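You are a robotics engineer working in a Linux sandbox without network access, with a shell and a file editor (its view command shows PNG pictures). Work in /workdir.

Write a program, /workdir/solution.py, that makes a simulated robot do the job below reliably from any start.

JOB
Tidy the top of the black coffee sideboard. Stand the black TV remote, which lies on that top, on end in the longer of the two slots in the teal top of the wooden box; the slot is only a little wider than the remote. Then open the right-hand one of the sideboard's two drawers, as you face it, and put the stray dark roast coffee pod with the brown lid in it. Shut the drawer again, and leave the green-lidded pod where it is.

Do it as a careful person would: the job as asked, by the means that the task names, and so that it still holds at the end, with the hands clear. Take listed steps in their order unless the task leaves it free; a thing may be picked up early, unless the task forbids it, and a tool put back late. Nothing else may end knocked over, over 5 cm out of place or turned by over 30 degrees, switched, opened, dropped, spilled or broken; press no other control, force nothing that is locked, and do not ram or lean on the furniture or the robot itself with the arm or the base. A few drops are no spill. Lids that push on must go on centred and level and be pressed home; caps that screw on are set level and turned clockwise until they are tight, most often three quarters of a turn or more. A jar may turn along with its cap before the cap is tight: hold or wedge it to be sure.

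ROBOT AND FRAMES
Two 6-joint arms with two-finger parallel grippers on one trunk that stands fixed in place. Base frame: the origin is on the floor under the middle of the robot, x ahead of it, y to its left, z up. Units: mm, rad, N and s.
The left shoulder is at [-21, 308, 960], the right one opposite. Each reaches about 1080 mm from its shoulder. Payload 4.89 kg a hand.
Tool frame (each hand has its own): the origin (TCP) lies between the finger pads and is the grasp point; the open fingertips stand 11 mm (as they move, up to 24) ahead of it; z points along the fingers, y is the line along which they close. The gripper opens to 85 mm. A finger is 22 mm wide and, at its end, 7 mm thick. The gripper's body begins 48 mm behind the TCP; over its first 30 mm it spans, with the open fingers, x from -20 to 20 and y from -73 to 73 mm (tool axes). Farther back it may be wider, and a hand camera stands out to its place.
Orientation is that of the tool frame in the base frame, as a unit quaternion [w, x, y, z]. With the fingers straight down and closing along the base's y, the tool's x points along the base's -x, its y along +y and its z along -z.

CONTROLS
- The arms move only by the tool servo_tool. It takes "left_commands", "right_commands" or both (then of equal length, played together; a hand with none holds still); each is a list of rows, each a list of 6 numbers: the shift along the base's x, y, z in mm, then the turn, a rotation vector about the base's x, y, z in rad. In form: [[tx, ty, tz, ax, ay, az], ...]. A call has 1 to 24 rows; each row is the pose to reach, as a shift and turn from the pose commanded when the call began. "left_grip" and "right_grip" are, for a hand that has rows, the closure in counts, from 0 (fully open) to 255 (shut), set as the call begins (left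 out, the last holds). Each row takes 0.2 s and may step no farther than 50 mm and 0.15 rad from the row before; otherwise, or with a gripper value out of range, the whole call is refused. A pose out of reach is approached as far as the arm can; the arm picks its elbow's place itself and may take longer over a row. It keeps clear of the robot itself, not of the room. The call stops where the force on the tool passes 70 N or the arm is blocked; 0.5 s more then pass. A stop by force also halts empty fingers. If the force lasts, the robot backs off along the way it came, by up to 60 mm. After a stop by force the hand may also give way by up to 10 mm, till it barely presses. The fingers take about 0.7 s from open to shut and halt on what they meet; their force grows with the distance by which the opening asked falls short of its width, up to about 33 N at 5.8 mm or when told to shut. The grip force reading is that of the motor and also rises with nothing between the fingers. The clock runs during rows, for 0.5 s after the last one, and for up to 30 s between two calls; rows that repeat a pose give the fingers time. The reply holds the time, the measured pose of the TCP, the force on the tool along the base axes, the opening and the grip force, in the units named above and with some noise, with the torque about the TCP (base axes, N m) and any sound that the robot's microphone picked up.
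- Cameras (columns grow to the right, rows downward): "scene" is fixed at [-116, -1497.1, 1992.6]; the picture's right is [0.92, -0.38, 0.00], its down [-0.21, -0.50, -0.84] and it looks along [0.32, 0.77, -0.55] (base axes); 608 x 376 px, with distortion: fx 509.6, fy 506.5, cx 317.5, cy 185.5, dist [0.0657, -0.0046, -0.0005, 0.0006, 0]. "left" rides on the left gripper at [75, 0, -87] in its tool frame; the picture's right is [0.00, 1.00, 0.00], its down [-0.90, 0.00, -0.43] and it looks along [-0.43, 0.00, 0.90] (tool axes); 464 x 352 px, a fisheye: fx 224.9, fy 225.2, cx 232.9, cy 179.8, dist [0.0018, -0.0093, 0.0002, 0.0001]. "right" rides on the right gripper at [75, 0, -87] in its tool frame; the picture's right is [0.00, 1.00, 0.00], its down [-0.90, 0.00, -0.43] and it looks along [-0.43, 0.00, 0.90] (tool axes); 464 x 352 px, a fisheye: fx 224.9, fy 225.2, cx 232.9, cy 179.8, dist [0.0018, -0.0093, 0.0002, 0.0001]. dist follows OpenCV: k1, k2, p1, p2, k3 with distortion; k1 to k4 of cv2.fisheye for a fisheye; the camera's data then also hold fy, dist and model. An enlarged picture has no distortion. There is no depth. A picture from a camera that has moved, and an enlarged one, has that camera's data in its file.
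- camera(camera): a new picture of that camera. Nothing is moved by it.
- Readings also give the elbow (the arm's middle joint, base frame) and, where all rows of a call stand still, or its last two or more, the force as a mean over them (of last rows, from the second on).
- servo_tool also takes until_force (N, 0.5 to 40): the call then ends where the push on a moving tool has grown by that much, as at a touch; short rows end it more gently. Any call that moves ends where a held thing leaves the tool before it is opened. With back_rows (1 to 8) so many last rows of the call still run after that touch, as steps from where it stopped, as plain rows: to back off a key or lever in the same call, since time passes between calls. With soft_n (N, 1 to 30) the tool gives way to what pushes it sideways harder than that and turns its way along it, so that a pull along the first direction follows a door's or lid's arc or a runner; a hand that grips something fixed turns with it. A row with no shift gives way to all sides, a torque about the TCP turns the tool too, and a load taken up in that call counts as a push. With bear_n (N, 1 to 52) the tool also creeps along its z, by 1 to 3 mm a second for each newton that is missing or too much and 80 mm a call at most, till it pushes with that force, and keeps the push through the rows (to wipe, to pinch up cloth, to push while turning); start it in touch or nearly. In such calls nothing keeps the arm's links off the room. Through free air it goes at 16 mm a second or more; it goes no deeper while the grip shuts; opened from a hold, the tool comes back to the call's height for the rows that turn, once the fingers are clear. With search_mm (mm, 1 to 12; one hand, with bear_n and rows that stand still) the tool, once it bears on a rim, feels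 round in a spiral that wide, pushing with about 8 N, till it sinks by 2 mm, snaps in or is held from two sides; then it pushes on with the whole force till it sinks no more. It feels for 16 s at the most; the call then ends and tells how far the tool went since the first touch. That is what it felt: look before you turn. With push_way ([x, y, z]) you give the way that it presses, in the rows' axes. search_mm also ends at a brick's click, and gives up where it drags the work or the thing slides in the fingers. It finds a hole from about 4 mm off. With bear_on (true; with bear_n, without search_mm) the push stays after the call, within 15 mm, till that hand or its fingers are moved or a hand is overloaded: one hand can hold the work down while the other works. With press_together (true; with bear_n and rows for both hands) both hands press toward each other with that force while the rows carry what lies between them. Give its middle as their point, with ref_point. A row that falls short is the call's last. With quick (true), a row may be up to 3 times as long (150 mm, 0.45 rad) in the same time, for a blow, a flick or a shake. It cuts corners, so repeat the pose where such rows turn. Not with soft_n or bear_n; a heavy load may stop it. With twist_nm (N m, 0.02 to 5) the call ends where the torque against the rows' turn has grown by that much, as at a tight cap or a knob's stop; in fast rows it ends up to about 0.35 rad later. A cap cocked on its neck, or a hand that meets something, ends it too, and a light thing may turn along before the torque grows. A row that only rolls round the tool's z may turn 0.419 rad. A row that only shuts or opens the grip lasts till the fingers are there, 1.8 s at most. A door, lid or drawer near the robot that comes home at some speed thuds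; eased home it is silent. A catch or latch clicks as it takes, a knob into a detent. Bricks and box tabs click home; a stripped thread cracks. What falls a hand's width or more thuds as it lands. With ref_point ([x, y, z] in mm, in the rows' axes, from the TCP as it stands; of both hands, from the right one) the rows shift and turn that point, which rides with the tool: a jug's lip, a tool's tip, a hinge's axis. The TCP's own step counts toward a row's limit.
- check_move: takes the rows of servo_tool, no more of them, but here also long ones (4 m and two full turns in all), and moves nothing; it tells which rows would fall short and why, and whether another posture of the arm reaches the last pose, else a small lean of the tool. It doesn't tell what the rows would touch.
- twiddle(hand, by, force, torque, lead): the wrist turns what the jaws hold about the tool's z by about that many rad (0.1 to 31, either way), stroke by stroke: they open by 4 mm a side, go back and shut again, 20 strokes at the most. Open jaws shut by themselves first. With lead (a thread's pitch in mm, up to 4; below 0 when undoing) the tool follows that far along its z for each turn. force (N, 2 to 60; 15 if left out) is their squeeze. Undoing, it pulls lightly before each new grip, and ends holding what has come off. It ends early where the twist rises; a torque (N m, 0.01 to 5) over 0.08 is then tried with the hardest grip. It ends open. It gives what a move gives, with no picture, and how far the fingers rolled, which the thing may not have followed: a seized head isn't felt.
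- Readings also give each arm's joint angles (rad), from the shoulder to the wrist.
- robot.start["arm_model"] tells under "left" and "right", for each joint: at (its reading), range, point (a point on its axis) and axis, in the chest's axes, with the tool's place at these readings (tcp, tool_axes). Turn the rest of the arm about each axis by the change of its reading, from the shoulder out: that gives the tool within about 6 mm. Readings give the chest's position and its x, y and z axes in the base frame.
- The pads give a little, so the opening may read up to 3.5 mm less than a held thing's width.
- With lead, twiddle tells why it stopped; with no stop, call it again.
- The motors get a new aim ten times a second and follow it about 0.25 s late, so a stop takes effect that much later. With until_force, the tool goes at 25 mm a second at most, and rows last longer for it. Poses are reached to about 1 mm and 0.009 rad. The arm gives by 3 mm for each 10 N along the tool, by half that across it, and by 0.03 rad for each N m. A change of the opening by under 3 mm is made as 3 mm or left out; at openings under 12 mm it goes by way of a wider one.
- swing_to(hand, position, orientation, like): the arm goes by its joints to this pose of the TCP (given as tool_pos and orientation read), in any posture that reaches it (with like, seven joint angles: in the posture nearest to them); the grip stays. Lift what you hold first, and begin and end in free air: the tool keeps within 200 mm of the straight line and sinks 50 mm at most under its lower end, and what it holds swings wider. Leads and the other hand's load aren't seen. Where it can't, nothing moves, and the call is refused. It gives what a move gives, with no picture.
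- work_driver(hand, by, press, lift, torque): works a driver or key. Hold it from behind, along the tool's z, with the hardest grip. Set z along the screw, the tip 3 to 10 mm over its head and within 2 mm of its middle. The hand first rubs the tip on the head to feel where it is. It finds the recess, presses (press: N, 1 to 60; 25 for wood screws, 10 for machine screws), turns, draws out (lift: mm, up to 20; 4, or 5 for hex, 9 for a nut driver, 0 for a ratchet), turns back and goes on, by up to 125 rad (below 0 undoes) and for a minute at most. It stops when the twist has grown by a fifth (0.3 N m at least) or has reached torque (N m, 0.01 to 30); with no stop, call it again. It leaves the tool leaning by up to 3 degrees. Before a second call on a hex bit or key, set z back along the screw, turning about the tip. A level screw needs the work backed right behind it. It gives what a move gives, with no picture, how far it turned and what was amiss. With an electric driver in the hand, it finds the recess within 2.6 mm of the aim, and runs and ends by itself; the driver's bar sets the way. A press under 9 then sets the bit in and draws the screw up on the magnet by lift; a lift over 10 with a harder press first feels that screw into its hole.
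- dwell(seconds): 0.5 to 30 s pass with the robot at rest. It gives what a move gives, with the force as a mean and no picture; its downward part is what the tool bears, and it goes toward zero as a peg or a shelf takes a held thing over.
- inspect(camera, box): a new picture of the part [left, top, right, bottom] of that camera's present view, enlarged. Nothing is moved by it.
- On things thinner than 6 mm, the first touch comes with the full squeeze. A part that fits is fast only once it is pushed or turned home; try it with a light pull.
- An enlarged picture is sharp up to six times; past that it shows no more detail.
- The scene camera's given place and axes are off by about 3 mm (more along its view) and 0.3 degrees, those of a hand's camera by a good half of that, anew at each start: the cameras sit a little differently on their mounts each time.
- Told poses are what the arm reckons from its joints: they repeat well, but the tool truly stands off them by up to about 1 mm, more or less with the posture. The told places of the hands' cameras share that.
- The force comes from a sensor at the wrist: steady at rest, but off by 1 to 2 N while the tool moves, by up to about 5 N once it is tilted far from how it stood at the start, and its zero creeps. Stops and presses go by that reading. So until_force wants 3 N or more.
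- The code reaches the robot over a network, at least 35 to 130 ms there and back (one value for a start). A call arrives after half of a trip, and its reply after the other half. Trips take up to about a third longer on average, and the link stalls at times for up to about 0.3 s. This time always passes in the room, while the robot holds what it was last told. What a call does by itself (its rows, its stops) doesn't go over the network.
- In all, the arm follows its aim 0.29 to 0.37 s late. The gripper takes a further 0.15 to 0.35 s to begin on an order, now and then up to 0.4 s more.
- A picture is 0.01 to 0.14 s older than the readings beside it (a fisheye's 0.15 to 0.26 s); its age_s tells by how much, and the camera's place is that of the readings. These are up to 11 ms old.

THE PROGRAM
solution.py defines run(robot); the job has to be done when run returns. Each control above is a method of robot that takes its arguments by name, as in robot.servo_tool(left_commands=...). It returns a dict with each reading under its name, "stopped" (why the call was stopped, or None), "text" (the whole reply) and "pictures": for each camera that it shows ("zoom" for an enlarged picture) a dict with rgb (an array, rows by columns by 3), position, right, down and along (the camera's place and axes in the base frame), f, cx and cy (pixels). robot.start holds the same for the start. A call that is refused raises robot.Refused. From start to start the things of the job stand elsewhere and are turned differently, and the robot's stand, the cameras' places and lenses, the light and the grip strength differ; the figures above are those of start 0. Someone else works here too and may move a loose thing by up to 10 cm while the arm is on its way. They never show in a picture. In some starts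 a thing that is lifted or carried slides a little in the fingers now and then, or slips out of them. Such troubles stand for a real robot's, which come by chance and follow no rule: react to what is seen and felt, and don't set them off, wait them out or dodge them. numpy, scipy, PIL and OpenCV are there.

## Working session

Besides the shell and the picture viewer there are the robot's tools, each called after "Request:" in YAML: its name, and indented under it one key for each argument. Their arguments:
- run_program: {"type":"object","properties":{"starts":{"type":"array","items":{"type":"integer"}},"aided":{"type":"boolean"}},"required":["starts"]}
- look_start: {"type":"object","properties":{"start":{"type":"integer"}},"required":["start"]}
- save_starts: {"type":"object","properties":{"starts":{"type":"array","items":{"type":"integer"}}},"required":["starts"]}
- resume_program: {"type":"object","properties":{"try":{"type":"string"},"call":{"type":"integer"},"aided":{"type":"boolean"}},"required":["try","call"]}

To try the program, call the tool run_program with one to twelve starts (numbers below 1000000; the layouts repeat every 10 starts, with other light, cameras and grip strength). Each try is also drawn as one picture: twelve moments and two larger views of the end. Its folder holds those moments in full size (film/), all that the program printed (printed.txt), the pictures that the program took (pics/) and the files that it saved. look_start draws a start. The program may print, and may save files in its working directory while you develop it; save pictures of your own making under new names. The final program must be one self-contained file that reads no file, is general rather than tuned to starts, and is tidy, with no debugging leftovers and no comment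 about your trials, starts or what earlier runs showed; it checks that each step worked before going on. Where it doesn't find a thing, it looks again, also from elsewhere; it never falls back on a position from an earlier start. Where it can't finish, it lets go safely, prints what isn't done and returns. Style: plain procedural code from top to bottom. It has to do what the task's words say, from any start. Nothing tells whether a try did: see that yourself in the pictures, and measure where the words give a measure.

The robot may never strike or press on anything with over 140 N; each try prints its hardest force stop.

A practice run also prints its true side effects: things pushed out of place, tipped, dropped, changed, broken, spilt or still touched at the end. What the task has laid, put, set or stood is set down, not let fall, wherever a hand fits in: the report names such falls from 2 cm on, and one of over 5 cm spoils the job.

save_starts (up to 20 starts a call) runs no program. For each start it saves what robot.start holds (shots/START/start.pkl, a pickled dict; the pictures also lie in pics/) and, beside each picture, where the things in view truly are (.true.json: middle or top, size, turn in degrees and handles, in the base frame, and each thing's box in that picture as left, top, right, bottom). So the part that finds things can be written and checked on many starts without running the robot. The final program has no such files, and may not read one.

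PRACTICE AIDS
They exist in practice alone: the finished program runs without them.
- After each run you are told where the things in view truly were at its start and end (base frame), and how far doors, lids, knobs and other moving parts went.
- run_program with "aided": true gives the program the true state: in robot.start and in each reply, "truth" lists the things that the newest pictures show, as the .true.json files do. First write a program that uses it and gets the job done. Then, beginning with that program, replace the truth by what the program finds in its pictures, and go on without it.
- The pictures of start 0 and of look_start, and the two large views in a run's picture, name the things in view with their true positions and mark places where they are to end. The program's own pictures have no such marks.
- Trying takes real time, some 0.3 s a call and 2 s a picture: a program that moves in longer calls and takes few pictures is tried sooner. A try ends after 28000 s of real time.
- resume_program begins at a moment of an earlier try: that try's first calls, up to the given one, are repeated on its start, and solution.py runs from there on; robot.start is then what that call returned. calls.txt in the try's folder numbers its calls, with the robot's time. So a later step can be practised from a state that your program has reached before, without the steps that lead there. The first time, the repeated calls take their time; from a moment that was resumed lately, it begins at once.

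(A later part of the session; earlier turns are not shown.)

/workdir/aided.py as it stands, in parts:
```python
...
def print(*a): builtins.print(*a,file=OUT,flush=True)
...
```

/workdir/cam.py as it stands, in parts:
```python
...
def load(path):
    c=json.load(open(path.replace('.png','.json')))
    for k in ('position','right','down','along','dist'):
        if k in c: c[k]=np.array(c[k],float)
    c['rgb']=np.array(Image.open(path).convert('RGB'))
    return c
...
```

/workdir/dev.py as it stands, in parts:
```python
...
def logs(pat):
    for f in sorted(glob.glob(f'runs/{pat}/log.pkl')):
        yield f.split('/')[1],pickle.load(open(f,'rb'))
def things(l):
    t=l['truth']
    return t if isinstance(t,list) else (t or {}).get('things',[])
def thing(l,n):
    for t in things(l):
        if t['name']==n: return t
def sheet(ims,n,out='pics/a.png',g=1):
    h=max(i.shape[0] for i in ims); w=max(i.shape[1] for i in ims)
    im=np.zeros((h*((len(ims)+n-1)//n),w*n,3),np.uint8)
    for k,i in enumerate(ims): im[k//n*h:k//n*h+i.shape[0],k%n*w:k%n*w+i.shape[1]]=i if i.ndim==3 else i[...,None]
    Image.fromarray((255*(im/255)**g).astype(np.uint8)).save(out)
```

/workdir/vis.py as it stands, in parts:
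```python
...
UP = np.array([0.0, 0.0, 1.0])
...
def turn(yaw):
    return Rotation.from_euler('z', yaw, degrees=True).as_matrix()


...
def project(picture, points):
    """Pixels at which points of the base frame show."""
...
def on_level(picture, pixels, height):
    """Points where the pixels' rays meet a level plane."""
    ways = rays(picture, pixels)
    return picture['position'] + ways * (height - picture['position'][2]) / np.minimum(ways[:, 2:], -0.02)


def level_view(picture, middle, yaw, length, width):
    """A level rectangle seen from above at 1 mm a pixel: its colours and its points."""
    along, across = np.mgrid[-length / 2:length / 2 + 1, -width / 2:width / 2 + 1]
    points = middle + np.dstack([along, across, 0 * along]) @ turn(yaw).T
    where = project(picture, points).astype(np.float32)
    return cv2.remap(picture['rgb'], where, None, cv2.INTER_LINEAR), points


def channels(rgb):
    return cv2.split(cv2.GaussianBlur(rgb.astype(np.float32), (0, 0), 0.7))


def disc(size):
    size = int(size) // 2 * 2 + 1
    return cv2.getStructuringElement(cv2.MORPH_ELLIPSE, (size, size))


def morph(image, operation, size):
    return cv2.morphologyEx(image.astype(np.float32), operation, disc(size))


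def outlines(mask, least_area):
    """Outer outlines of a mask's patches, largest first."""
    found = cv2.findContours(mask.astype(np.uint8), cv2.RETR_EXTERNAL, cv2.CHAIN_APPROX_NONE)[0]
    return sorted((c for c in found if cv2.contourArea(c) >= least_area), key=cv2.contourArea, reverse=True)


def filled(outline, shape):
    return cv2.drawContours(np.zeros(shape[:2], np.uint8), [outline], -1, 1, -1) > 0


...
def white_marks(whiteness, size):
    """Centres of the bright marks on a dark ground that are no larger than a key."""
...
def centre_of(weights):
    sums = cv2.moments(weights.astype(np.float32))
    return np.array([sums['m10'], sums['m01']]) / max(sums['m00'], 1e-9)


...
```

```bash
cd /workdir; cat aided.py; cat dev.py t1.py
```

```text
import pickle
from types import SimpleNamespace
import cv2
import numpy as np
from scipy.spatial.transform import Rotation

import builtins
OUT=open('out.txt','w')
def print(*a): builtins.print(*a,file=OUT,flush=True)
UP = np.array([0.0, 0.0, 1.0])
FIXTURES = [((22, -260, -815), (444, 680, 105)),
            ((457, -1000, -815), (600, 1000, 1000)),
            ((217, 15, 105), (364, 295, 365)),
            ((72, 15, 250), (317, 165, 403)),
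            ((89, 15, 105), (217, 165, 132)),
            ((422, -28, 105), (457, 12, 270))]

def turn_z(deg):
    return Rotation.from_euler('z', deg, degrees=True).as_matrix()
def attitude(yaw, tilt):
    return Rotation.from_euler('ZY', [yaw, 180 - tilt], degrees=True).as_matrix()
def wrap(deg):
    return (deg + 180) % 360 - 180
def tool_pose(job, hand='right'):
    w, x, y, z = job.reading[hand + '_orientation']
    return np.array(job.reading[hand + '_tool_pos']), Rotation.from_quat([x, y, z, w]).as_matrix()

def move(job, goal, yaw=None, tilt=None, hand='right', step=30.0, turn=6.5, **options):
    begin = tool_pose(job, hand)[0]
    a0 = job.angles[hand]
    a1 = np.array([a0[0] if yaw is None else yaw, a0[1] if tilt is None else tilt], float)
    count = int(np.ceil(max(np.linalg.norm(goal - begin) / step, np.linalg.norm(a1 - a0) / turn, 1)))
    shares = np.arange(1, count + 1) / count
    for part in np.array_split(shares, int(np.ceil(count / 24))):
        place, axes = tool_pose(job, hand)
        rows = [[*(begin + s * (goal - begin) - place),
                 *Rotation.from_matrix(attitude(*(a0 + s * (a1 - a0))) @ axes.T).as_rotvec()] for s in part]
        job.reading = job.robot.servo_tool(**{hand + '_commands': np.round(rows, 4).tolist()}, **options)
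        if job.reading['stopped']: break
    job.angles[hand] = a1
    r = job.reading
    err = tool_pose(job, hand)[0] - goal
    if r['stopped'] or np.linalg.norm(err) > 2.5:
        print('  go', np.round(goal), a1, 'err', np.round(err, 1), 'F', r[hand + '_force'], bool(r['stopped']), [l[:60] for l in extra(r)])
    return r['stopped']
def extra(r):
    return [l for l in r['text'].split('\n') if not l.startswith(('clock', 'left', 'right_', 'chest', 'right joints'))]
def grip(job, width):
    counts = int(np.clip(round((85.2 - width) / 0.333), 0, 255))
    job.reading = job.robot.servo_tool(right_commands=[[0.0] * 6], right_grip=counts)
    return job.reading['right_opening']
def tip_reach(width):
    return 24 - 13 * (width / 85) ** 2.5
def hand_spheres(width):
    tip, half = tip_reach(width), width / 2
    balls = [(x, s * (half + 4), tip - back, 5) for s in (-1, 1) for x in (-7, 7) for back in (5, 15, 25)]
    balls += [(x, s * y, z, r) for s in (-1, 1) for x in (-6, 6)
              for y, z, r in ((half + 7, tip - 35, 8), (half + 19, tip - 48, 13), (half / 2 + 38, tip - 72, 13), (56, -88, 14), (20, -68, 20))]
    balls += [(81, 0, -98, 26), (55, 0, -120, 18), (-36, 0, -96, 27), (-36, 0, -112, 27)]
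    balls += [(0, 0, z, 40) for z in range(-115, -180, -20)] + [(0, 0, z, 46) for z in range(-190, -275, -20)]
    return np.array(balls, float)
def block(low, high, origin, yaw):
    low, high = np.array(low, float), np.array(high, float)
    return origin + turn_z(yaw) @ (low + high) / 2, (high - low) / 2, turn_z(yaw)
def clearance(place, yaw, tilt, width, blocks, floors=()):
    balls = hand_spheres(width)
    centres = place + balls[:, :3] @ attitude(yaw, tilt).T
    least = np.inf
    for k, (middle, half, axes) in enumerate(blocks):
        over = np.abs((centres - middle) @ axes) - half
        gaps = np.linalg.norm(np.maximum(over, 0), axis=1) + np.minimum(over.max(axis=1), 0) - balls[:, 3]
        least = min(least, gaps[16:].min() if k == 0 else gaps.min())
    return least

def shot(job, tag, cam='right', box=None):
    r = job.robot.inspect(camera=cam, box=box) if box else job.robot.camera(camera=cam)
    pic = r['pictures']['zoom' if box else cam]
    T = {}
    for t in r.get('truth', []) if isinstance(r.get('truth'), list) else r.get('truth', {}).get('things', []):
        T.setdefault(t['name'], t)
    job.truth.update(T)
    job.log.append(dict(tag=tag, pic=pic, truth=r.get('truth'), reading={k: v for k, v in job.reading.items() if k not in ('pictures', 'arm_model')}))
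    return T
def show(job, T, name, tag):
    t = T.get(name)
    if t:
        p, R = tool_pose(job)
        print(tag, t['centre'], t['yaw'], t['tilt'], 'in tool', np.round((t['centre'] - p) @ R), 'open', job.reading['right_opening'], 't', job.reading['clock'])
    else:
        print(tag, 'unseen', job.reading['right_opening'])

def steps(job):
    V = lambda *a: np.array(a, float)
    move(job, V(410, 190, 1200), 0, 0, hand='left')
    move(job, V(410, -250, 1200), 0, 0)
    shot(job, 'first_left', 'left'); shot(job, 'first_right')
    knob = V(483, -120, 815); top = 920
    fixed = [block(lo, hi, knob, 0) for lo, hi in FIXTURES]
    move(job, V(580, -290, 1160), 0, 0); shot(job, 'box1')
    move(job, V(690, -290, 1130), 0, 0); shot(job, 'box2')
    move(job, V(780, -260, 1100), 0, 0); T = shot(job, 'remote1'); show(job, T, 'tv remote', 'remote1')
    boxc = V(*job.truth['shape sorter']['centre']); boxc[2] = top
    box = block((-100, -55, 0), (100, 55, 77), boxc, job.truth['shape sorter']['yaw'])
    for attempt in range(3):
        rem = job.truth['tv remote']; c = V(*rem['centre'])
        best = None
        for end in (90, -90):
            yaw = wrap(rem['yaw'] + end)
            if abs(yaw) > 166: continue
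            u = turn_z(yaw)[:, 0]
            for off in (25, 30, 35, 40, 45):
                for tilt in (0, -10, -20):
                    ax = attitude(yaw, tilt)
                    low = tip_reach(46) * np.cos(np.radians(tilt)) + 11 * abs(np.sin(np.radians(tilt)))
                    pad = c + u * off
                    place = pad - ax[:, 2] * 14; place[2] = top + 2.5 + low
                    cl = min(clearance(place + UP * h, yaw, tilt, 70, fixed + [box]) for h in (0, 50, 100))
                    score = min(cl, 20) - abs(off - 35) * .2 - abs(tilt) * .2 + (2 if end == 90 else 0)
                    if best is None or score > best[0]: best = (score, cl, yaw, tilt, off, place, end)
        _, cl, yaw, tilt, off, place, end = best
        print('plan', round(cl, 1), yaw, tilt, off, np.round(place), end)
        grip(job, 70)
        move(job, V(780, -260, 1080), yaw, tilt)
        move(job, place + UP * 100); T = shot(job, 'remote2'); show(job, T, 'tv remote', 'remote2')
        if np.linalg.norm(job.truth['tv remote']['centre'] - c) > 2: continue
        move(job, place + UP * 30); T = shot(job, 'remote3'); show(job, T, 'tv remote', 'remote3')
        if np.linalg.norm(job.truth['tv remote']['centre'] - c) > 2:
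            move(job, place + UP * 120); continue
        break
    move(job, place, step=8, until_force=8)
    print('grip', grip(job, 0), job.reading['right_finger_force'], job.reading['right_force'])
    T = shot(job, 'held0'); show(job, T, 'tv remote', 'held0'); shot(job, 'held0z', box=[152, 10, 312, 290])
    move(job, place + UP * 110); T = shot(job, 'held1'); show(job, T, 'tv remote', 'held1')
    move(job, V(740, -255, place[2] + 110)); move(job, V(740, -255, place[2] + 110), 0, tilt)
    T = shot(job, 'held2'); show(job, T, 'tv remote', 'held2')
    slot = boxc + turn_z(job.truth['shape sorter']['yaw']) @ V(49, 0, 77)
    # remote's lower end in the tool frame
    foot = (c - turn_z(yaw)[:, 0] * 85 - place) @ attitude(yaw, tilt)
    Rg = attitude(0, 90 + tilt)
    hover = slot + UP * 20 - Rg @ foot
    move(job, hover + V(60, 0, -15), 0, 45 + tilt); T = shot(job, 'held3'); show(job, T, 'tv remote', 'held3')
    move(job, hover, 0, 90 + tilt); T = shot(job, 'held4'); show(job, T, 'tv remote', 'held4'); shot(job, 'held4z', box=[152, 10, 312, 290]); shot(job, 'held4l', 'left')
    if job.reading['right_opening'] < 35:
        print('LOST'); move(job, V(700, -260, 1150), 0, 0); grip(job, 85); move(job, V(780, -260, 1100)); T = shot(job, 'lost'); show(job, T, 'tv remote', 'lost'); shot(job, 'losts', 'scene')
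    else:
        move(job, hover - UP * 80, step=6, until_force=6)
        move(job, hover - UP * 100, step=1, until_force=4)
        T = shot(job, 'seated'); show(job, T, 'tv remote', 'seated')
        grip(job, 70)
        move(job, tool_pose(job)[0] - Rg[:, 2] * 60, step=15)
        T = shot(job, 'stood'); show(job, T, 'tv remote', 'stood')
        move(job, V(450, -230, 1120), 0, 35)
    grip(job, 55)
    move(job, V(420, -120, 1000), 0, 35)
    move(job, V(420, -120, 900), 0, 35); shot(job, 'knob1')
    hold = knob + V(-5, 0, 7)
    move(job, hold - attitude(0, 35)[:, 2] * 35); shot(job, 'knob2')
    move(job, hold, step=8, until_force=8)
    print('knob', grip(job, 0), job.reading['right_finger_force'])
    move(job, hold - V(20, 0, 0), step=5, soft_n=6); print(job.reading['right_force'])
    move(job, hold - V(205, 0, 0), step=15, soft_n=6); print(job.reading['right_force'], job.reading['right_opening'], job.reading['right_orientation'])
    grip(job, 55); open_hold = tool_pose(job)[0]
    move(job, open_hold + V(-5, 0, 100))
    move(job, V(430, -120, 1030), 0, 0); grip(job, 85); shot(job, 'drawer')
    move(job, V(520, -170, 1090), 0, 0); T = shot(job, 'pod1'); show(job, T, 'dark roast coffee pod', 'pod1')
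    d = job.truth['coffee pod drawer']['now']; print('drawer', d)
    standing = block((-15, -25, 77), (15, 25, 180), V(slot[0], slot[1], top), 0)
    panel = block((24 - d, -205, -80), (42 - d, 205, 66), knob, 0)
    pods = block((122 - d, -180, -44), (300 - d, 180, -2), knob, 0)
    floor = block((42 - d, -180, -60), (300 - d, 180, -44), knob, 0)
    spot = knob + V(82 - d, 0, -2)
    for attempt in range(3):
        lid = V(*job.truth['dark roast coffee pod']['centre']) + UP * 21
        best = None
        for tilt in (0, 10, -10, 20, -20):
            put = max((min(clearance(spot - attitude(y, tilt)[:, 2] * 3 + UP * h, y, tilt, 60, [floor, panel, pods] + fixed) for h in (0, 40, 80)), y) for y in (0, 165))
            for yaw in range(-150, 151, 10):
                place = lid - attitude(yaw, tilt)[:, 2] * 3
                cl = min(clearance(place + UP * h, yaw, tilt, 68, fixed + [box, standing]) for h in (0, 40, 80))
                score = min(cl, 20, put[0] + 8) - abs(tilt) * .2 - abs(yaw) * .02
                if best is None or score > best[0]: best = (score, cl, yaw, tilt, place, put)
        _, cl, yaw, tilt, place, put = best
        print('pod plan', round(cl, 1), yaw, tilt, put)
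        grip(job, 68)
        move(job, V(470, -170, 1060), yaw, tilt)
        move(job, place + UP * 70); T = shot(job, 'pod2'); show(job, T, 'dark roast coffee pod', 'pod2')
        if np.linalg.norm(job.truth['dark roast coffee pod']['centre'] + UP * 21 - lid) > 2: continue
        break
    move(job, place, step=8, until_force=6)
    print('pod grip', grip(job, 42), job.reading['right_finger_force'], job.reading['right_force'])
    T = shot(job, 'podheld0'); show(job, T, 'dark roast coffee pod', 'podheld0')
    move(job, place + UP * 35); T = shot(job, 'podheld1'); show(job, T, 'dark roast coffee pod', 'podheld1')
    move(job, V(430, place[1], place[2] + 35))
    goal = spot - attitude(put[1], tilt)[:, 2] * 3
    move(job, V(goal[0], goal[1], 930), put[1], tilt); T = shot(job, 'podheld2'); show(job, T, 'dark roast coffee pod', 'podheld2')
    move(job, goal + UP * 12, step=10, until_force=6)
    move(job, goal - UP * 8, step=1, until_force=4)
    T = shot(job, 'podset'); show(job, T, 'dark roast coffee pod', 'podset')
    grip(job, 60)
    move(job, V(goal[0], goal[1], 960)); T = shot(job, 'podleft'); show(job, T, 'dark roast coffee pod', 'podleft')
    move(job, V(340, -120, 990), 0, 35); grip(job, 55)
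    move(job, open_hold + V(-5, 0, 100)); shot(job, 'knob3')
    move(job, open_hold, step=10, until_force=8)
    print('knob', grip(job, 0))
    move(job, hold - V(15, 0, 0), step=10, soft_n=6); print(job.reading['right_force'])
    move(job, hold + V(15, 0, 0), step=1, until_force=15); print(job.reading['right_force'])
    grip(job, 55)
    move(job, hold - attitude(0, 35)[:, 2] * 90); shot(job, 'knob4')
    move(job, V(450, -250, 1150), 0, 10); shot(job, 'last')

def run(robot):
    job = SimpleNamespace(robot=robot, reading=robot.start, angles={'left': np.zeros(2), 'right': np.zeros(2)}, truth={}, log=[])
    try:
        steps(job)
    finally:
        pickle.dump(job.log, open('log.pkl', 'wb'))
import pickle,glob,numpy as np,cv2
from PIL import Image
np.set_printoptions(precision=1,suppress=True,linewidth=200)
def logs(pat):
    for f in sorted(glob.glob(f'runs/{pat}/log.pkl')):
        yield f.split('/')[1],pickle.load(open(f,'rb'))
def things(l):
    t=l['truth']
    return t if isinstance(t,list) else (t or {}).get('things',[])
def thing(l,n):
    for t in things(l):
        if t['name']==n: return t
def sheet(ims,n,out='pics/a.png',g=1):
    h=max(i.shape[0] for i in ims); w=max(i.shape[1] for i in ims)
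    im=np.zeros((h*((len(ims)+n-1)//n),w*n,3),np.uint8)
    for k,i in enumerate(ims): im[k//n*h:k//n*h+i.shape[0],k%n*w:k%n*w+i.shape[1]]=i if i.ndim==3 else i[...,None]
    Image.fromarray((255*(im/255)**g).astype(np.uint8)).save(out)
from dev import *
from vis import *
import time
def true_remote(l):
    t=thing(l,'tv remote')
    if not t: return None
    return t
for n,L in logs('006_*'):
    out=[]
    for l in L:
        p=l['pic']
        if l['tag'] in('box1','box2','first_right'):
            b=see_box(p)
            out.append(f"{l['tag'][-1]}:{None if b is None else (np.round(b.slot-[630,-261,997],1).tolist(),round(b.yaw,1))}")
    print(n[4:],*out)
for n,L in logs('006_*'):
    out=[]
    for l in L:
        p=l['pic']
        if l['tag'] in('remote1','remote2','remote3','held0','held3','held4'):
            t0=time.time(); r=see_remote(p); t=true_remote(l)
            if r is None: out.append(l['tag']+':None'); continue
            plus,ax=r
            inc=np.degrees(np.arcsin(abs(ax[2]))) if l['tag']!='held4' else np.degrees(np.arctan2(abs(ax[2]),ax[0]*np.sign(ax[2])))
            side=np.cross(ax,UP) if l['tag'][:4]!='held' or l['tag']=='held0' else np.array([0,1.,0])
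            nrm=unit(np.cross(side,ax)); nrm*=np.sign(nrm@(p['position']-plus))
            mid=plus-15.8*ax-11*nrm
            out.append(f"{l['tag'][-1]}:{np.round(mid-t['centre']).astype(int).tolist()}/{inc-t['tilt']:.1f}")
    print(n[4:],*out,round(time.time()-t0,2))
```

```bash
cd /workdir; cat > t3.py <<'E'
from dev import *
ims=[]
for n,L in logs('006_start[014]'):
    for l in L:
        if l['tag'] in('remote2','held0','held4'):
            ims.append(l['pic']['rgb'])
sheet(ims,3)
E
python3 t3.py; python3 -c "
from dev import *
for n,L in logs('006_start0'):
    for l in L[:6]: print(l['tag'],[ (t['name']) for t in things(l)])
    print(things(L[4]))
    print({k:v for k,v in L[4]['pic'].items() if k!='rgb'})
"
```

```text
first_left ['tv remote', 'coffee pod drawer', 'dark roast coffee pod', 'cup size dial', 'brew button', 'frother button', 'shape sorter', 'brewer lid', 'milk frother base', 'brewer water tank', 'decaf coffee pod', 'pod coffee brewer']
first_right ['tv remote', 'coffee pod drawer', 'dark roast coffee pod', 'frother button', 'shape sorter', 'brewer lid', 'milk frother base', 'brewer water tank', 'decaf coffee pod', 'pod coffee brewer']
box1 ['tv remote', 'coffee pod drawer', 'dark roast coffee pod', 'shape sorter', 'cup size dial', 'brew button', 'brewer lid', 'frother button', 'pod coffee brewer', 'milk frother base', 'volume up button', 'pod coffee brewer plug', 'brewer water tank', 'decaf coffee pod', 'pod coffee brewer cord']
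box2 ['tv remote', 'long sorter hole', 'coffee pod drawer', 'dark roast coffee pod', 'shape sorter', 'volume down button', 'volume up button', 'brewer lid', 'remote power button', 'pod coffee brewer', 'pod coffee brewer plug', 'pod coffee brewer cord', 'frother button', 'milk frother base', 'brewer water tank', 'pumpkin dish towel']
remote1 ['tv remote', 'coffee pod drawer', 'dark roast coffee pod', 'volume up button', 'remote power button', 'volume down button', 'pod coffee brewer plug', 'shape sorter', 'pod coffee brewer cord', 'pod coffee brewer', 'brewer lid', 'frother button', 'milk frother base', 'pumpkin dish towel', 'brewer water tank', 'decaf coffee pod']
remote2 ['tv remote', 'long sorter hole', 'coffee pod drawer', 'dark roast coffee pod', 'volume down button', 'volume up button', 'remote power button', 'pod coffee brewer plug', 'shape sorter', 'pod coffee brewer cord', 'pumpkin dish towel', 'frother button', 'pod coffee brewer', 'brewer lid', 'milk frother base', 'brewer water tank']
[{'name': 'tv remote', 'centre': [861.0, -319.0, 928.0], 'size': [46.0, 170.0, 17.0], 'yaw': -23.0, 'tilt': 0, 'foot_top_z': [920.0, 937.0]}, {'name': 'coffee pod drawer', 'centre': [645.0, -120.0, 802.0], 'handles': [[483.0, -120.0, 815.0]], 'moves': 'slides', 'axis': [-1.0, 0.0, 0.0], 'now': 0.0, 'shut_open': [0.0, 288.0]}, {'name': 'dark roast coffee pod', 'centre': [534.0, -159.0, 941.0], 'size': [49.0, 47.0, 42.0], 'yaw': -82.0, 'tilt': 0, 'foot_top_z': [920.0, 962.0]}, {'name': 'volume up button', 'centre': [867.0, -305.0, 938.0], 'handles': [[867.0, -305.0, 940.0]], 'moves': 'slides', 'axis': [0.0, 0.0, -1.0], 'now': -0.0, 'shut_open': [0.0, 2.0]}, {'name': 'remote power button', 'centre': [883.0, -268.0, 938.0], 'handles': [[883.0, -268.0, 940.0]], 'moves': 'slides', 'axis':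 [0.0, 0.0, -1.0], 'now': -0.0, 'shut_open': [0.0, 2.0]}, {'name': 'volume down button', 'centre': [855.0, -333.0, 938.0], 'handles': [[855.0, -333.0, 940.0]], 'moves': 'slides', 'axis': [0.0, 0.0, -1.0], 'now': -0.0, 'shut_open': [0.0, 2.0]}, {'name': 'pod coffee brewer plug', 'centre': [928.0, -130.0, 1060.0], 'size': [36.0, 40.0, 43.0], 'yaw': -90.0, 'tilt': 90, 'foot_top_z': [1040.0, 1080.0]}, {'name': 'shape sorter', 'centre': [630.0, -310.0, 958.0], 'size': [200.0, 110.0, 77.0], 'yaw': 90.0, 'tilt': 0, 'foot_top_z': [920.0, 997.0]}, {'name': 'pod coffee brewer cord', 'centre': [897.0, -115.0, 954.0], 'corners': [[845.0, -70.0, 932.0], [845.0, -70.0, 932.0], [912.0, -139.0, 954.0], [918.0, -128.0, 1024.0]], 'top_z': 1030.0}, {'name': 'pod coffee brewer', 'centre': [710.0, 32.0, 1050.0], 'size': [285.0, 270.0, 260.0], 'yaw': -90.0, 'tilt': 0, 'foot_top_z': [920.0, 1180.0]}, {'name': 'brewer lid', 'centre': [683.0, -30.0, 1200.0], 'handles': [[560.0, -30.0, 1202.0]], 'moves': 'turns', 'axis': [0.0, 1.0, 0.0], 'pivot': [785.0, -30.0, 1189.0], 'now': -0.0, 'shut_open': [0.0, 80.0]}, {'name': 'frother button', 'centre': [570.0, 310.0, 941.0], 'handles': [[568.0, 310.0, 941.0]], 'moves': 'slides', 'axis': [1.0, 0.0, 0.0], 'now': -0.0, 'shut_open': [0.0, 2.0]}, {'name': 'milk frother base', 'centre': [630.0, 310.0, 943.0], 'size': [116.0, 116.0, 45.0], 'yaw': -90.0, 'tilt': 0, 'foot_top_z': [920.0, 965.0]}, {'name': 'pumpkin dish towel', 'centre': [771.0, -417.0, 755.0], 'corners': [[885.0, -400.0, 814.0], [655.0, -409.0, 783.0], [657.0, -421.0, 791.0], [890.0, -425.0, 836.0]], 'top_z': 884.0, 'own_corners': [[661.0, -419.0, 578.0], [883.0, -422.0, 585.0], [880.0, -402.0, 697.0], [656.0, -412.0, 704.0]], 'lies_open': 0.06}, {'name': 'brewer water tank', 'centre': [765.0, 115.0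, 1042.0], 'size': [104.0, 102.0, 200.0], 'yaw': -90.0, 'tilt': 0, 'foot_top_z': [942.0, 1142.0]}, {'name': 'decaf coffee pod', 'centre': [570.0, 470.0, 941.0], 'size': [49.0, 47.0, 42.0], 'yaw': -90.0, 'tilt': 0, 'foot_top_z': [920.0, 962.0]}]
{'position': array([ 705.2, -261.3, 1186.5]), 'right': array([-0.,  1.,  0.]), 'down': array([ 0.9, -0. ,  0.4]), 'along': array([ 0.4,  0. , -0.9]), 'f': 224.9, 'cx': 232.9, 'cy': 179.8, 'fy': 225.2, 'dist': array([ 0., -0.,  0.,  0.]), 'model': 'fisheye', 'age_s': 0.247}
```

View /workdir/pics/a.png

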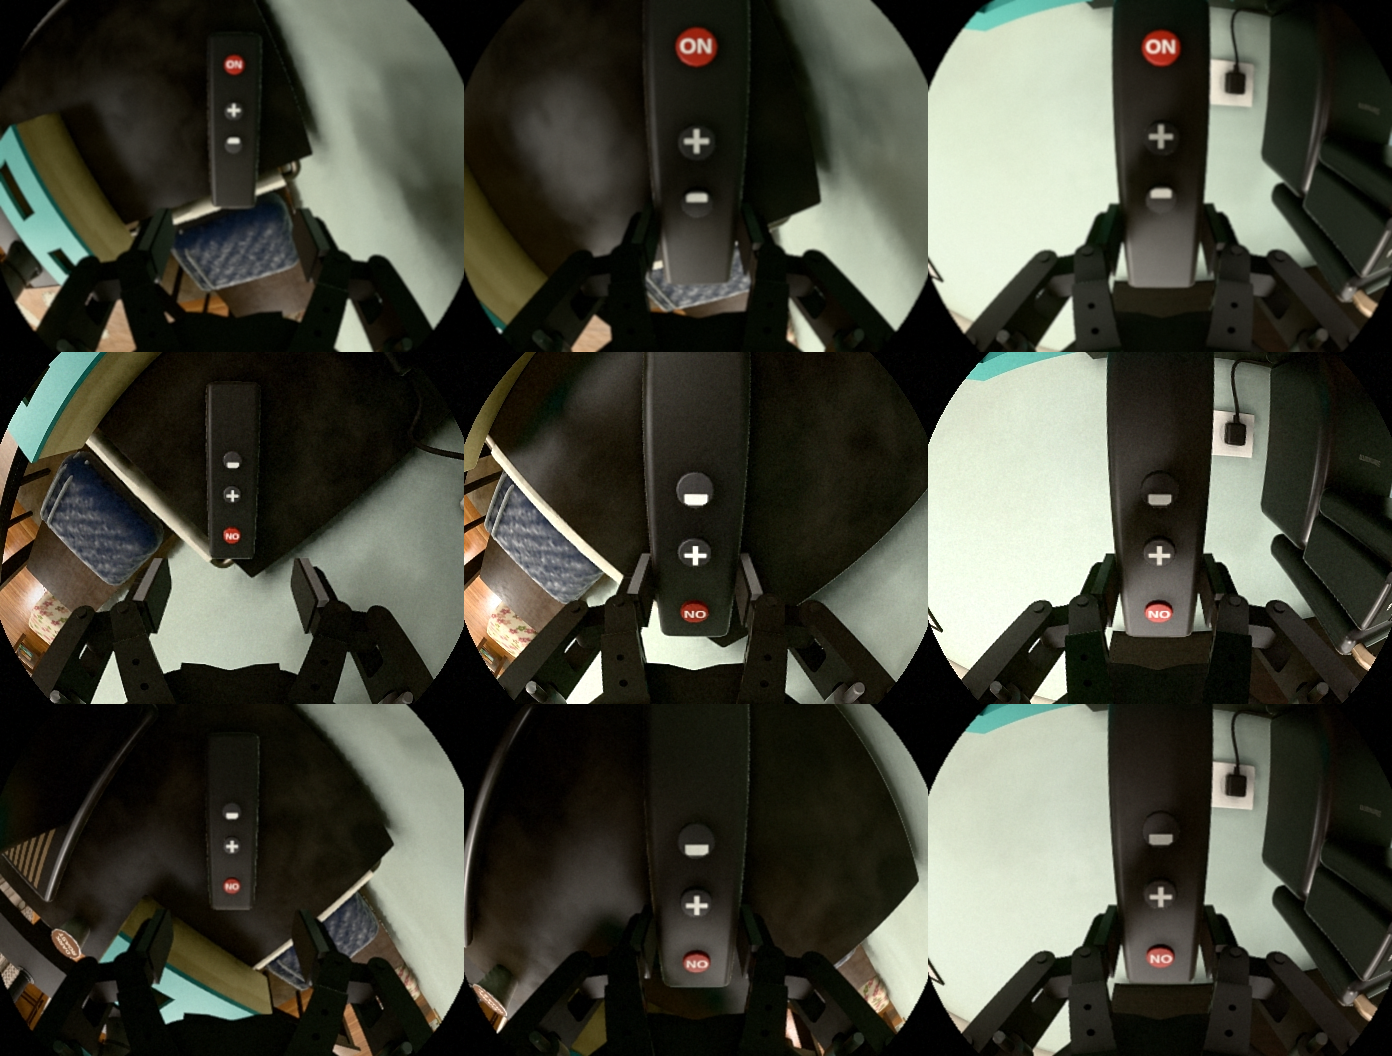

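View /workdir/start0/pics/000_scene.png

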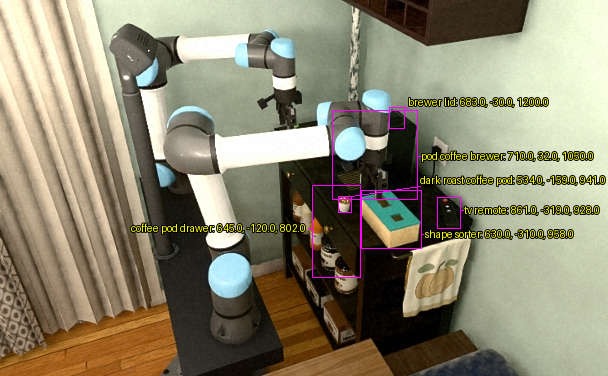

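```bash
cd /workdir; cat > t3.py <<'E'
from dev import *
from vis import *
for n,L in logs('006_start[014]'):
    for l in L:
        if l['tag'] in('remote2','held0','held4'):
            p=l['pic']
            red, green, blue = channels(p['rgb'])
            whiteness = np.minimum(green, blue)
            reddish = (red - green > np.maximum(25, 0.3 * red)) & (abs(green - blue) < 0.3 * (red - green))
            for outline in outlines(morph(reddish, cv2.MORPH_CLOSE, 5), 20)[:8]:
                hull = cv2.convexHull(outline)
                c,r=cv2.minEnclosingCircle(hull); size=2*r+1
                if abs(c[0]-233)<15:
                    print(n,l['tag'],np.round(c),round(size),[np.round(m).tolist() for m in white_marks(whiteness,size) if abs(m[0]-233)<15])
E
python3 t3.py
```

```text
006_start0 remote2 [234.  64.] 23 [[219.0, 309.0], [221.0, 259.0], [242.0, 248.0], [233.0, 64.0], [233.0, 110.0], [242.0, 206.0], [233.0, 140.0], [229.0, 270.0]]
006_start0 held0 [232.  46.] 44 [[232.0, 45.0], [232.0, 141.0], [233.0, 197.0]]
006_start0 held4 [233.  48.] 42 [[229.0, 263.0], [232.0, 46.0], [233.0, 136.0], [233.0, 193.0]]
006_start1 remote2 [231. 183.] 19 [[231.0, 184.0], [232.0, 113.0], [232.0, 143.0], [227.0, 208.0]]
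006_start1 held0 [230. 258.] 29 [[231.0, 147.0], [231.0, 203.0], [230.0, 262.0], [222.0, 125.0]]
006_start1 held4 [230. 259.] 29 [[234.0, 231.0], [231.0, 147.0], [230.0, 262.0], [231.0, 203.0]]
006_start4 remote2 [231. 182.] 19 [[231.0, 182.0], [232.0, 142.0], [232.0, 111.0], [241.0, 203.0], [219.0, 203.0]]
006_start4 held0 [232. 257.] 29 [[232.0, 145.0], [232.0, 260.0], [232.0, 201.0]]
006_start4 held4 [232. 252.] 30 [[232.0, 135.0], [232.0, 255.0], [232.0, 192.0]]
```

```bash
cd /workdir; cat > t3.py <<'E'
from dev import *
from vis import *
for n,L in logs('00[56]_*'):
    for l in L:
        if l['tag'] in('remote3','held0','held1'):
            p=l['pic']; t=thing(l,'tv remote')
            if not t or t['tilt']>1: continue
            red, green, blue = channels(p['rgb'])
            whiteness = np.minimum(green, blue)
            reddish = (red - green > np.maximum(25, 0.3 * red)) & (abs(green - blue) < 0.3 * (red - green))
            c3=np.array(t['centre']); ax=turn(t['yaw']+90)[:,0]; h=t['foot_top_z'][1]+2.5
            for outline in outlines(morph(reddish, cv2.MORPH_CLOSE, 5), 20)[:8]:
                hull = cv2.convexHull(outline)
                c,r=cv2.minEnclosingCircle(hull); size=2*r+1
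                if abs(c[0]-233)<15:
                    P=on_level(p,[m for m in white_marks(whiteness,size) if abs(m[0]-233)<5],h)
                    a=np.sort((P-c3)@ax); K=on_level(p,hull,h); ka=(K-c3)@ax; kb=(K-c3)@np.cross(ax,UP)
                    print(n,l['tag'],a,np.diff(a),'key',round(ka.min(),1),round(ka.max(),1),round(np.ptp(kb),1), round(size/p['f']*np.linalg.norm(K.mean(0)-p['position']),1))
E
python3 t3.py
```

```text
005_start2 remote3 [-11.2  16.5  56.4] [27.7 39.9] key 47.6 64.4 17.1 18.3
005_start2 held0 [-10.9  16.8  57.1] [27.7 40.2] key 48.5 64.4 16.5 17.8
005_start2 held1 [-11.1  16.6  56.9] [27.7 40.3] key 48.2 64.1 16.4 17.5
006_start0 remote3 [-12.1  15.   54. ] [27.1 39. ] key 45.0 61.9 16.4 18.5
006_start0 held0 [-13.   14.4  53.8] [27.4 39.4] key 45.0 61.7 16.7 18.1
006_start0 held1 [-54.6 -12.3  14.9  54.3] [42.2 27.3 39.4] key 45.4 62.1 16.7 18.2
006_start1 remote3 [-11.5  16.1  56.2] [27.6 40.1] key 45.2 63.3 15.7 17.1
006_start1 held0 [-11.7  16.3  56.9] [27.9 40.6] key 45.6 63.3 15.2 16.8
006_start1 held1 [-11.7  16.   56.2] [27.7 40.3] key 45.1 63.6 15.1 16.5
006_start12 remote3 [-9.5 17.6 56.7] [27.1 39.1] key 47.4 64.2 16.6 17.8
006_start12 held0 [-9.5 17.4 56.6] [26.9 39.2] key 47.2 63.5 15.9 17.2
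006_start12 held1 [-9.3 17.5 56.8] [26.8 39.3] key 47.2 63.6 16.3 17.3
006_start3 remote3 [-19.7  -9.7  17.7  57.3  86.2] [10.  27.3 39.6 28.9] key 47.5 65.1 16.3 17.2
006_start3 held0 [-9.6 17.8 57.5] [27.3 39.7] key 47.3 64.5 15.7 16.9
006_start3 held1 [-10.   17.   56.1] [27.  39.1] key 46.0 63.0 15.1 16.3
006_start4 remote3 [-12.9  14.3  53.7] [27.2 39.4] key 43.6 60.7 16.2 17.2
006_start4 held0 [-12.5  14.9  54.7] [27.4 39.8] key 44.8 61.4 16.0 17.0
006_start4 held1 [-12.1  15.3  55.3] [27.4 40. ] key 45.4 61.2 15.5 16.6
006_start5 remote3 [-9.1 17.7 56.8] [26.8 39.1] key 46.6 64.9 16.5 17.6
006_start5 held0 [-19.2  -9.7  16.8  55.6] [ 9.5 26.5 38.8] key 46.0 62.9 16.1 17.1
006_start5 held1 [-20.1 -10.6  15.7  54.4] [ 9.6 26.3 38.7] key 44.8 62.6 16.1 17.3
006_start6 remote3 [-20.3  -9.7  17.9  58.3] [10.6 27.6 40.3] key 47.3 65.8 16.6 17.8
006_start6 held0 [-10.   18.   58.7] [28.  40.7] key 46.6 65.8 15.9 17.2
006_start6 held1 [-19.9  -9.1  18.3  57.9] [10.8 27.5 39.6] key 46.3 63.9 15.6 16.8
006_start7 remote3 [-12.6  14.4  53.5] [27.  39.1] key 42.7 61.5 17.1 18.1
006_start7 held0 [-22.2 -12.3  14.7  54. ] [ 9.9 27.  39.3] key 43.1 62.1 16.7 17.8
006_start7 held1 [-22.2 -12.4  14.6  53.7] [ 9.8 27.  39.1] key 42.8 61.8 16.6 17.8
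006_start8 remote3 [-13.1  14.   53.1] [27.1 39.1] key 43.0 60.9 17.0 18.2
006_start8 held0 [-12.8  14.1  53.3] [26.9 39.2] key 43.5 60.7 16.1 17.5
006_start8 held1 [-13.2  14.1  53.2] [27.3 39.1] key 43.4 62.1 18.0 19.7
006_start9 remote3 [-22.1 -11.5  15.6  55.1] [10.5 27.2 39.5] key 43.6 62.6 17.1 18.2
006_start9 held0 [-21.2 -10.9  16.2  55.6] [10.3 27.2 39.4] key 43.7 62.0 16.7 17.4
006_start9 held1 [-21.2 -11.4  15.4  54. ] [ 9.9 26.8 38.6] key 42.3 61.1 15.5 16.9
```

```bash
cd /workdir; cat > t3.py <<'E'
from dev import *
from vis import *
def wm(whiteness, size):
    bright = morph(whiteness, cv2.MORPH_TOPHAT, 1.3 * size)
    peak = morph(bright, cv2.MORPH_DILATE, size)
    marks = []
    for outline in outlines((bright > 0.5 * peak) & (peak > 30), 0.03 * size ** 2):
        if cv2.minEnclosingCircle(outline)[1] < 0.9 * size:
            inside=filled(outline, bright.shape)
            near = cv2.dilate(inside.astype(np.uint8), disc(3))
            marks.append((centre_of(near * np.maximum(bright - 0.25 * peak, 0)),bright[inside].max(),2*cv2.minEnclosingCircle(outline)[1]+1,inside.sum()))
    return marks
R=[]
for n,L in logs('00[56]_*'):
    for l in L:
        if l['tag'] in('box2','remote1','remote2','remote3','held0','held1'):
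            p=l['pic']; t=thing(l,'tv remote')
            if not t or t['tilt']>1: continue
            red, green, blue = channels(p['rgb'])
            whiteness = np.minimum(green, blue)
            reddish = (red - green > np.maximum(25, 0.3 * red)) & (abs(green - blue) < 0.3 * (red - green))
            c3=np.array(t['centre']); ax=turn(t['yaw']+90)[:,0]; h=t['foot_top_z'][1]+2.5; c3[2]=h
            want=project(p,c3+np.outer([55,15.6,-11.6],ax)); dist=np.linalg.norm(c3+np.outer([55,15.6,-11.6],ax)-p['position'],axis=1)
            s=f"{n[4:]} {l['tag']} d={dist[0]:.0f}"
            for outline in outlines(morph(reddish, cv2.MORPH_CLOSE, 5), 20)[:8]:
                hull = cv2.convexHull(outline)
                c,r=cv2.minEnclosingCircle(hull); size=2*r+1
                if np.linalg.norm(c-want[0])<10:
                    s+=f" key {size/p['f']*dist[0]:.1f}"
                    M=wm(whiteness,size)
                    for w,d in zip(want,dist):
                        m=min(M,key=lambda m:np.linalg.norm(m[0]-w))
                        s+= ' | -' if np.linalg.norm(m[0]-w)>d*0+10 else f" | c{m[1]:.0f} s{m[2]*d/p['f']:.0f} a{m[3]*(d/p['f'])**2:.0f}"
            if l['tag'] in('box2','remote1','held0'): print(s)
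E
python3 t3.py
```

```text
start2 box2 d=339 key 19.1 | c122 s14 a80 | c166 s10 a57 | c157 s11 a49
start2 remote1 d=266 key 19.9 | c139 s14 a80 | c178 s11 a52 | c171 s11 a52
start2 held0 d=129 key 17.7 | c160 s13 a56 | c172 s11 a47 | c153 s11 a47
start0 box2 d=387 key 19.4 | c120 s13 a86 | c156 s11 a73 | c167 s11 a63
start0 remote1 d=304 key 20.2 | c162 s13 a73 | c173 s11 a65 | c183 s10 a53
start0 held0 d=93 key 18.2 | c188 s14 a66 | c169 s11 a50 | c169 s10 a40
start1 box2 d=376 key 17.6 | c148 s14 a67 | c187 s9 a47 | c202 s10 a44
start1 remote1 d=306 key 18.0 | c169 s14 a65 | c216 s10 a51 | c222 s11 a44
start1 held0 d=133 key 16.8 | c171 s13 a40 | c240 s11 a42 | c223 s11 a46
start12 box2 d=339 key 18.6 | c146 s14 a77 | c172 s10 a63 | c163 s11 a52
start12 remote1 d=266 key 19.2 | c143 s14 a83 | c182 s11 a60 | c180 s11 a53
start12 held0 d=129 key 17.1 | c145 s13 a56 | c160 s10 a43 | c143 s10 a44
start3 box2 d=364 key 19.2 | c147 s12 a63 | c160 s10 a55 | c184 s10 a49
start3 remote1 d=301 key 18.9 | c163 s14 a68 | c200 s9 a54 | c214 s10 a48
start3 held0 d=133 key 16.8 | c152 s13 a43 | c150 s11 a41 | c181 s10 a43
start4 box2 d=315 key 19.0 | c125 s14 a80 | c177 s11 a61 | c173 s11 a50
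start4 remote1 d=254 key 19.4 | c141 s14 a82 | c193 s11 a60 | c197 s11 a53
start4 held0 d=132 key 17.2 | c185 s14 a73 | c177 s11 a42 | c187 s11 a44
start5 box2 d=324 key 19.8 | c121 s13 a77 | c170 s10 a48 | c171 s10 a44
start5 remote1 d=260 key 19.3 | c135 s14 a75 | c178 s11 a60 | c191 s11 a50
start5 held0 d=132 key 17.2 | c155 s13 a44 | c160 s10 a37 | c191 s10 a39
start6 box2 d=386 key 18.4 | c122 s16 a94 | c171 s10 a56 | c177 s11 a54
start6 remote1 d=302 key 19.5 | c141 s15 a80 | c188 s11 a57 | c201 s11 a49
start6 held0 d=133 key 17.2 | c163 s14 a49 | c215 s11 a44 | c199 s11 a45
start7 box2 d=327 key 18.6 | c128 s13 a80 | c169 s10 a58 | c175 s10 a56
start7 remote1 d=260 key 19.3 | c146 s14 a79 | c176 s11 a64 | c182 s11 a50
start7 held0 d=132 key 18.1 | c142 s13 a50 | c185 s11 a43 | c192 s11 a47
start8 box2 d=338 key 19.9 | c148 s14 a68 | c182 s10 a55 | c176 s10 a51
start8 remote1 d=265 key 19.2 | c162 s14 a74 | c194 s11 a56 | c204 s11 a46
start8 held0 d=132 key 17.9 | c172 s13 a49 | c139 s11 a42 | c177 s10 a44
start9 box2 d=370 key 20.0 | c134 s13 a84 | c169 s11 a72 | c178 s11 a60
start9 remote1 d=289 key 19.9 | c131 s15 a92 | c183 s11 a66 | c192 s11 a58
start9 held0 d=132 key 17.7 | c136 s13 a51 | c216 s11 a45 | c216 s10 a44
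```

```bash
cd /workdir; cat > t3.py <<'E'
from dev import *
ims=[]
for n,L in logs('006_start4'):
    for l in L:
        if l['tag'] in('first_left','first_right','knob1','knob2','drawer','pod1','pod2','podheld1','podleft'):
            ims.append(l['pic']['rgb']); print(l['tag'],l['pic']['position'])
sheet(ims,3)
E
python3 t3.py
```

```text
first_left [ 334.6  190.  1288. ]
first_right [ 335.  -249.7 1287.3]
knob1 [ 308.7 -121.2  928. ]
knob2 [ 346.6 -120.3  879.6]
drawer [ 355.8 -120.9 1116.7]
pod1 [ 444.9 -169.9 1176.9]
pod2 [ 550.7 -248.8 1107.4]
podheld1 [ 550.2 -249.  1072.5]
podleft [ 446.6 -143.1 1032.4]
```

View /workdir/pics/a.png

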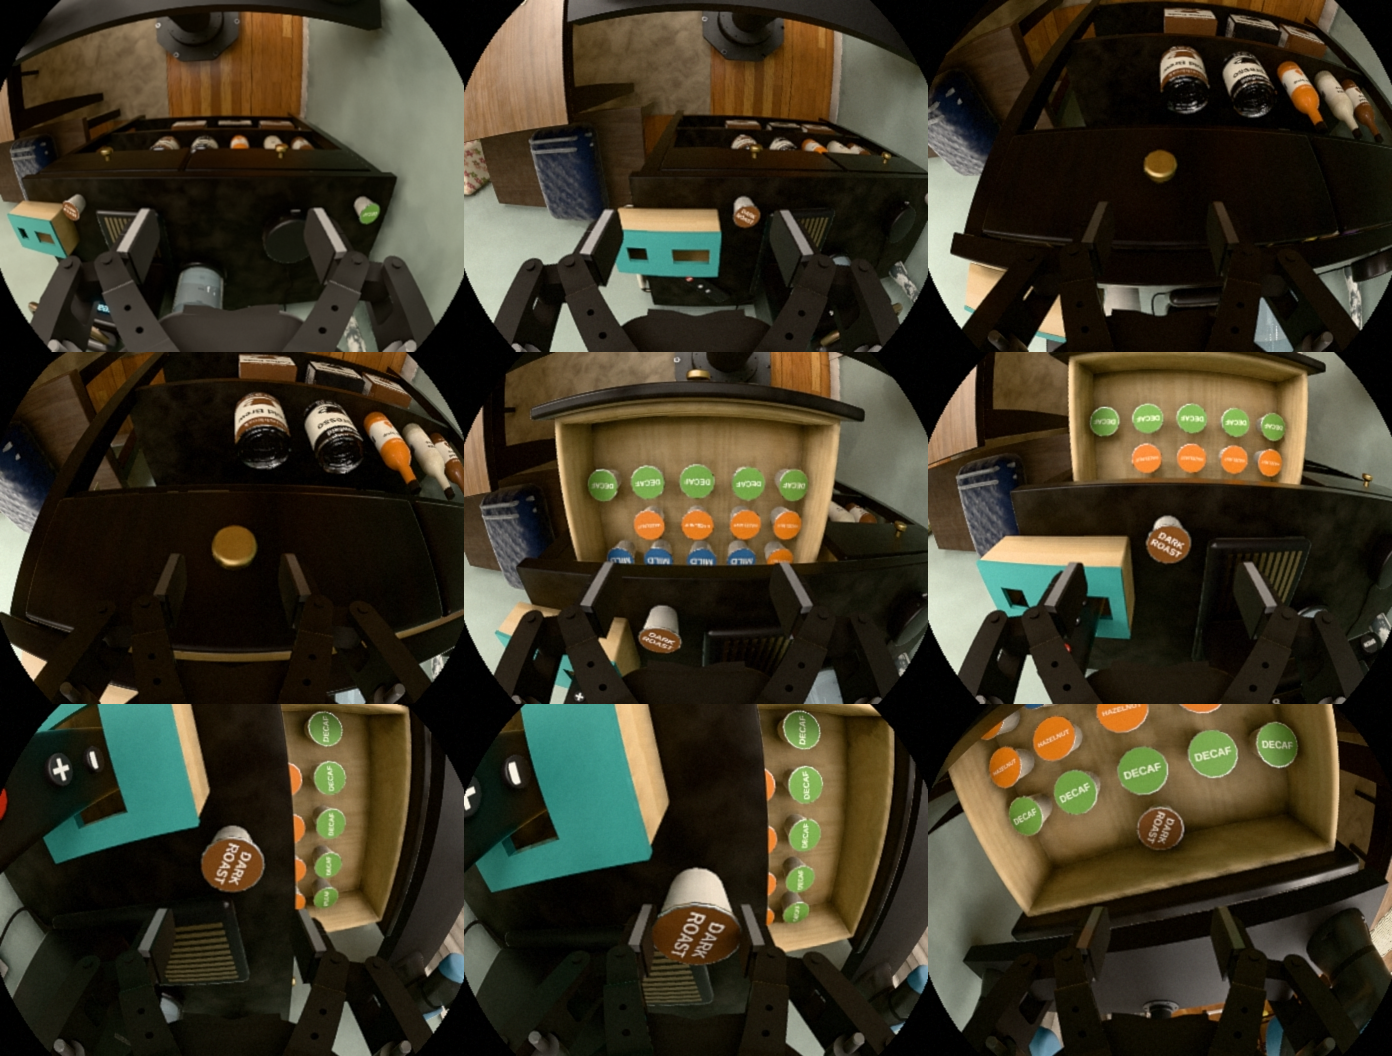

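```bash
cd /workdir; cat > t3.py <<'E'
from dev import *
from vis import *
def stat(p,c,size,lo=50):
    v,_=level_view(p,np.array(c,float),0,size,size); v=v.reshape(-1,3).astype(float)
    w=v[:,1:].min(1); base=np.median(v[w<=np.percentile(w,lo)],0); text=np.median(v[w>=np.percentile(w,93)],0)
    return base,text
def f(b): return f"R{b[0]:3.0f} {b[1]/b[0]:.2f} {b[2]/b[0]:.2f}"
for n,L in logs('00[56]_*'):
    s=n[9:]
    for l in L:
        p=l['pic']; t=thing(l,'dark roast coffee pod'); d=thing(l,'coffee pod drawer')
        if l['tag'] in('pod1','podleft') and t:
            b,x=stat(p,np.array(t['centre'])+[0,0,21],28); s+=f" |lid {f(b)} t{b[0]/x[0]:.2f}"
        if l['tag']=='drawer':
            b,x=stat(p,[694-d['now'],-120,813],26); s+=f" |or {f(b)} t{b[0]/x[0]:.2f} W {f(x)}"
            b,x=stat(p,[565-d['now'],-120,771],40,100); s+=f" |wood {f(b)}"
        if l['tag']=='knob1':
            b,x=stat(p,[483,-120,815],14,100); s+=f" |knob {f(b)}"
    print(s)
E
python3 t3.py; python3 - <<'E'
import pickle,numpy as np
np.set_printoptions(precision=2,suppress=True,linewidth=200)
s=pickle.load(open('/workdir/shots/0/start.pkl','rb'))
m=s['arm_model']['right']
print({k:v for k,v in m.items() if k!='joints'})
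for j in m['joints']: print(j)
P=np.array([[*pickle.load(open(f'/workdir/shots/{k}/start.pkl','rb'))[h+'_tool_pos']] for k in range(20) for h in('left','right')]).reshape(20,6)
print(P.min(0),P.max(0))
E
```

```text
2 |knob R105 0.63 0.08 |or R245 0.53 0.11 t0.96 W R254 0.73 0.46 |wood R139 0.80 0.47 |lid R123 0.58 0.22 t0.59 |lid R 84 0.61 0.19 t0.49
0 |knob R103 0.65 0.09 |or R232 0.56 0.18 t0.95 W R243 0.71 0.47 |wood R139 0.83 0.52 |lid R135 0.64 0.36 t0.64 |lid R120 0.64 0.34 t0.65
1 |knob R115 0.66 0.12 |or R214 0.55 0.19 t0.91 W R236 0.75 0.54 |wood R130 0.82 0.52 |lid R141 0.60 0.24 t0.58 |lid R 88 0.59 0.22 t0.45
12 |knob R107 0.65 0.09 |or R241 0.56 0.13 t0.95 W R254 0.73 0.47 |wood R137 0.83 0.50 |lid R121 0.60 0.26 t0.60 |lid R 90 0.62 0.21 t0.55
3 |knob R 94 0.66 0.09 |or R229 0.56 0.14 t0.93 W R247 0.74 0.51 |wood R128 0.84 0.51 |lid R118 0.60 0.24 t0.59 |lid R 89 0.65 0.25 t0.54
4 |knob R114 0.65 0.11 |or R228 0.54 0.13 t0.92 W R247 0.73 0.51 |wood R136 0.81 0.49 |lid R128 0.59 0.24 t0.57 |lid R 88 0.61 0.24 t0.51
5 |knob R 99 0.64 0.07 |or R213 0.54 0.11 t0.91 W R234 0.73 0.48 |wood R118 0.82 0.49 |lid R116 0.59 0.23 t0.59 |lid R 93 0.61 0.25 t0.53
6 |knob R114 0.64 0.09 |or R233 0.55 0.12 t0.94 W R248 0.71 0.45 |wood R130 0.81 0.48 |lid R126 0.59 0.24 t0.60 |lid R 98 0.62 0.24 t0.55
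7 |knob R107 0.64 0.11 |or R238 0.54 0.16 t0.95 W R250 0.69 0.43 |wood R147 0.80 0.48 |lid R144 0.59 0.26 t0.61 |lid R 97 0.60 0.19 t0.56
8 |knob R107 0.62 0.08 |or R226 0.52 0.13 t0.93 W R242 0.70 0.46 |wood R130 0.78 0.47 |lid R127 0.57 0.21 t0.59 |lid R103 0.59 0.24 t0.51
9 |knob R114 0.67 0.11 |or R226 0.57 0.19 t0.95 W R237 0.72 0.48 |wood R138 0.84 0.53 |lid R131 0.64 0.34 t0.64 |lid R103 0.67 0.35 t0.57
{'at': [-0.25237, -0.1597, 0.0, 1.6633, 1.50378, 1.57237, -0.25395], 'range': [[-2.96706, 2.96706], [-1.65806, 1.95477], [0.0, 0.0], [0.03491, 2.86234], [-1.15192, 4.76475], [-2.96706, 2.96706], [-3.05433, 3.05433]], 'point': [[60.0, -420.0, 0.0], [94.5, -286.4, 0.0], [94.5, -286.4, 0.0], [-3.7, -396.4, 419.6], [375.1, -494.0, 445.9], [406.8, -371.0, 445.9], [503.6, -396.1, 345.9]], 'axis': [[0.0, 0.0, 1.0], [0.2497, 0.9683, 0.0], [0.0, 0.0, 0.0], [0.2497, 0.9683, 0.0], [-0.2497, -0.9683, 0.0], [-0.9683, 0.2497, -0.0001], [-0.0003, -0.0015, -1.0]], 'slides': [False, False, False, False, False, False, False], 'tcp': [503.5, -396.3, 203.8], 'tool_axes': [[-1.0, -0.0016, 0.0003], [-0.0016, 1.0, -0.0015], [-0.0003, -0.0015, -1.0]]}Traceback (most recent call last):
  File "<stdin>", line 6, in <module>
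KeyError: 'joints'
```

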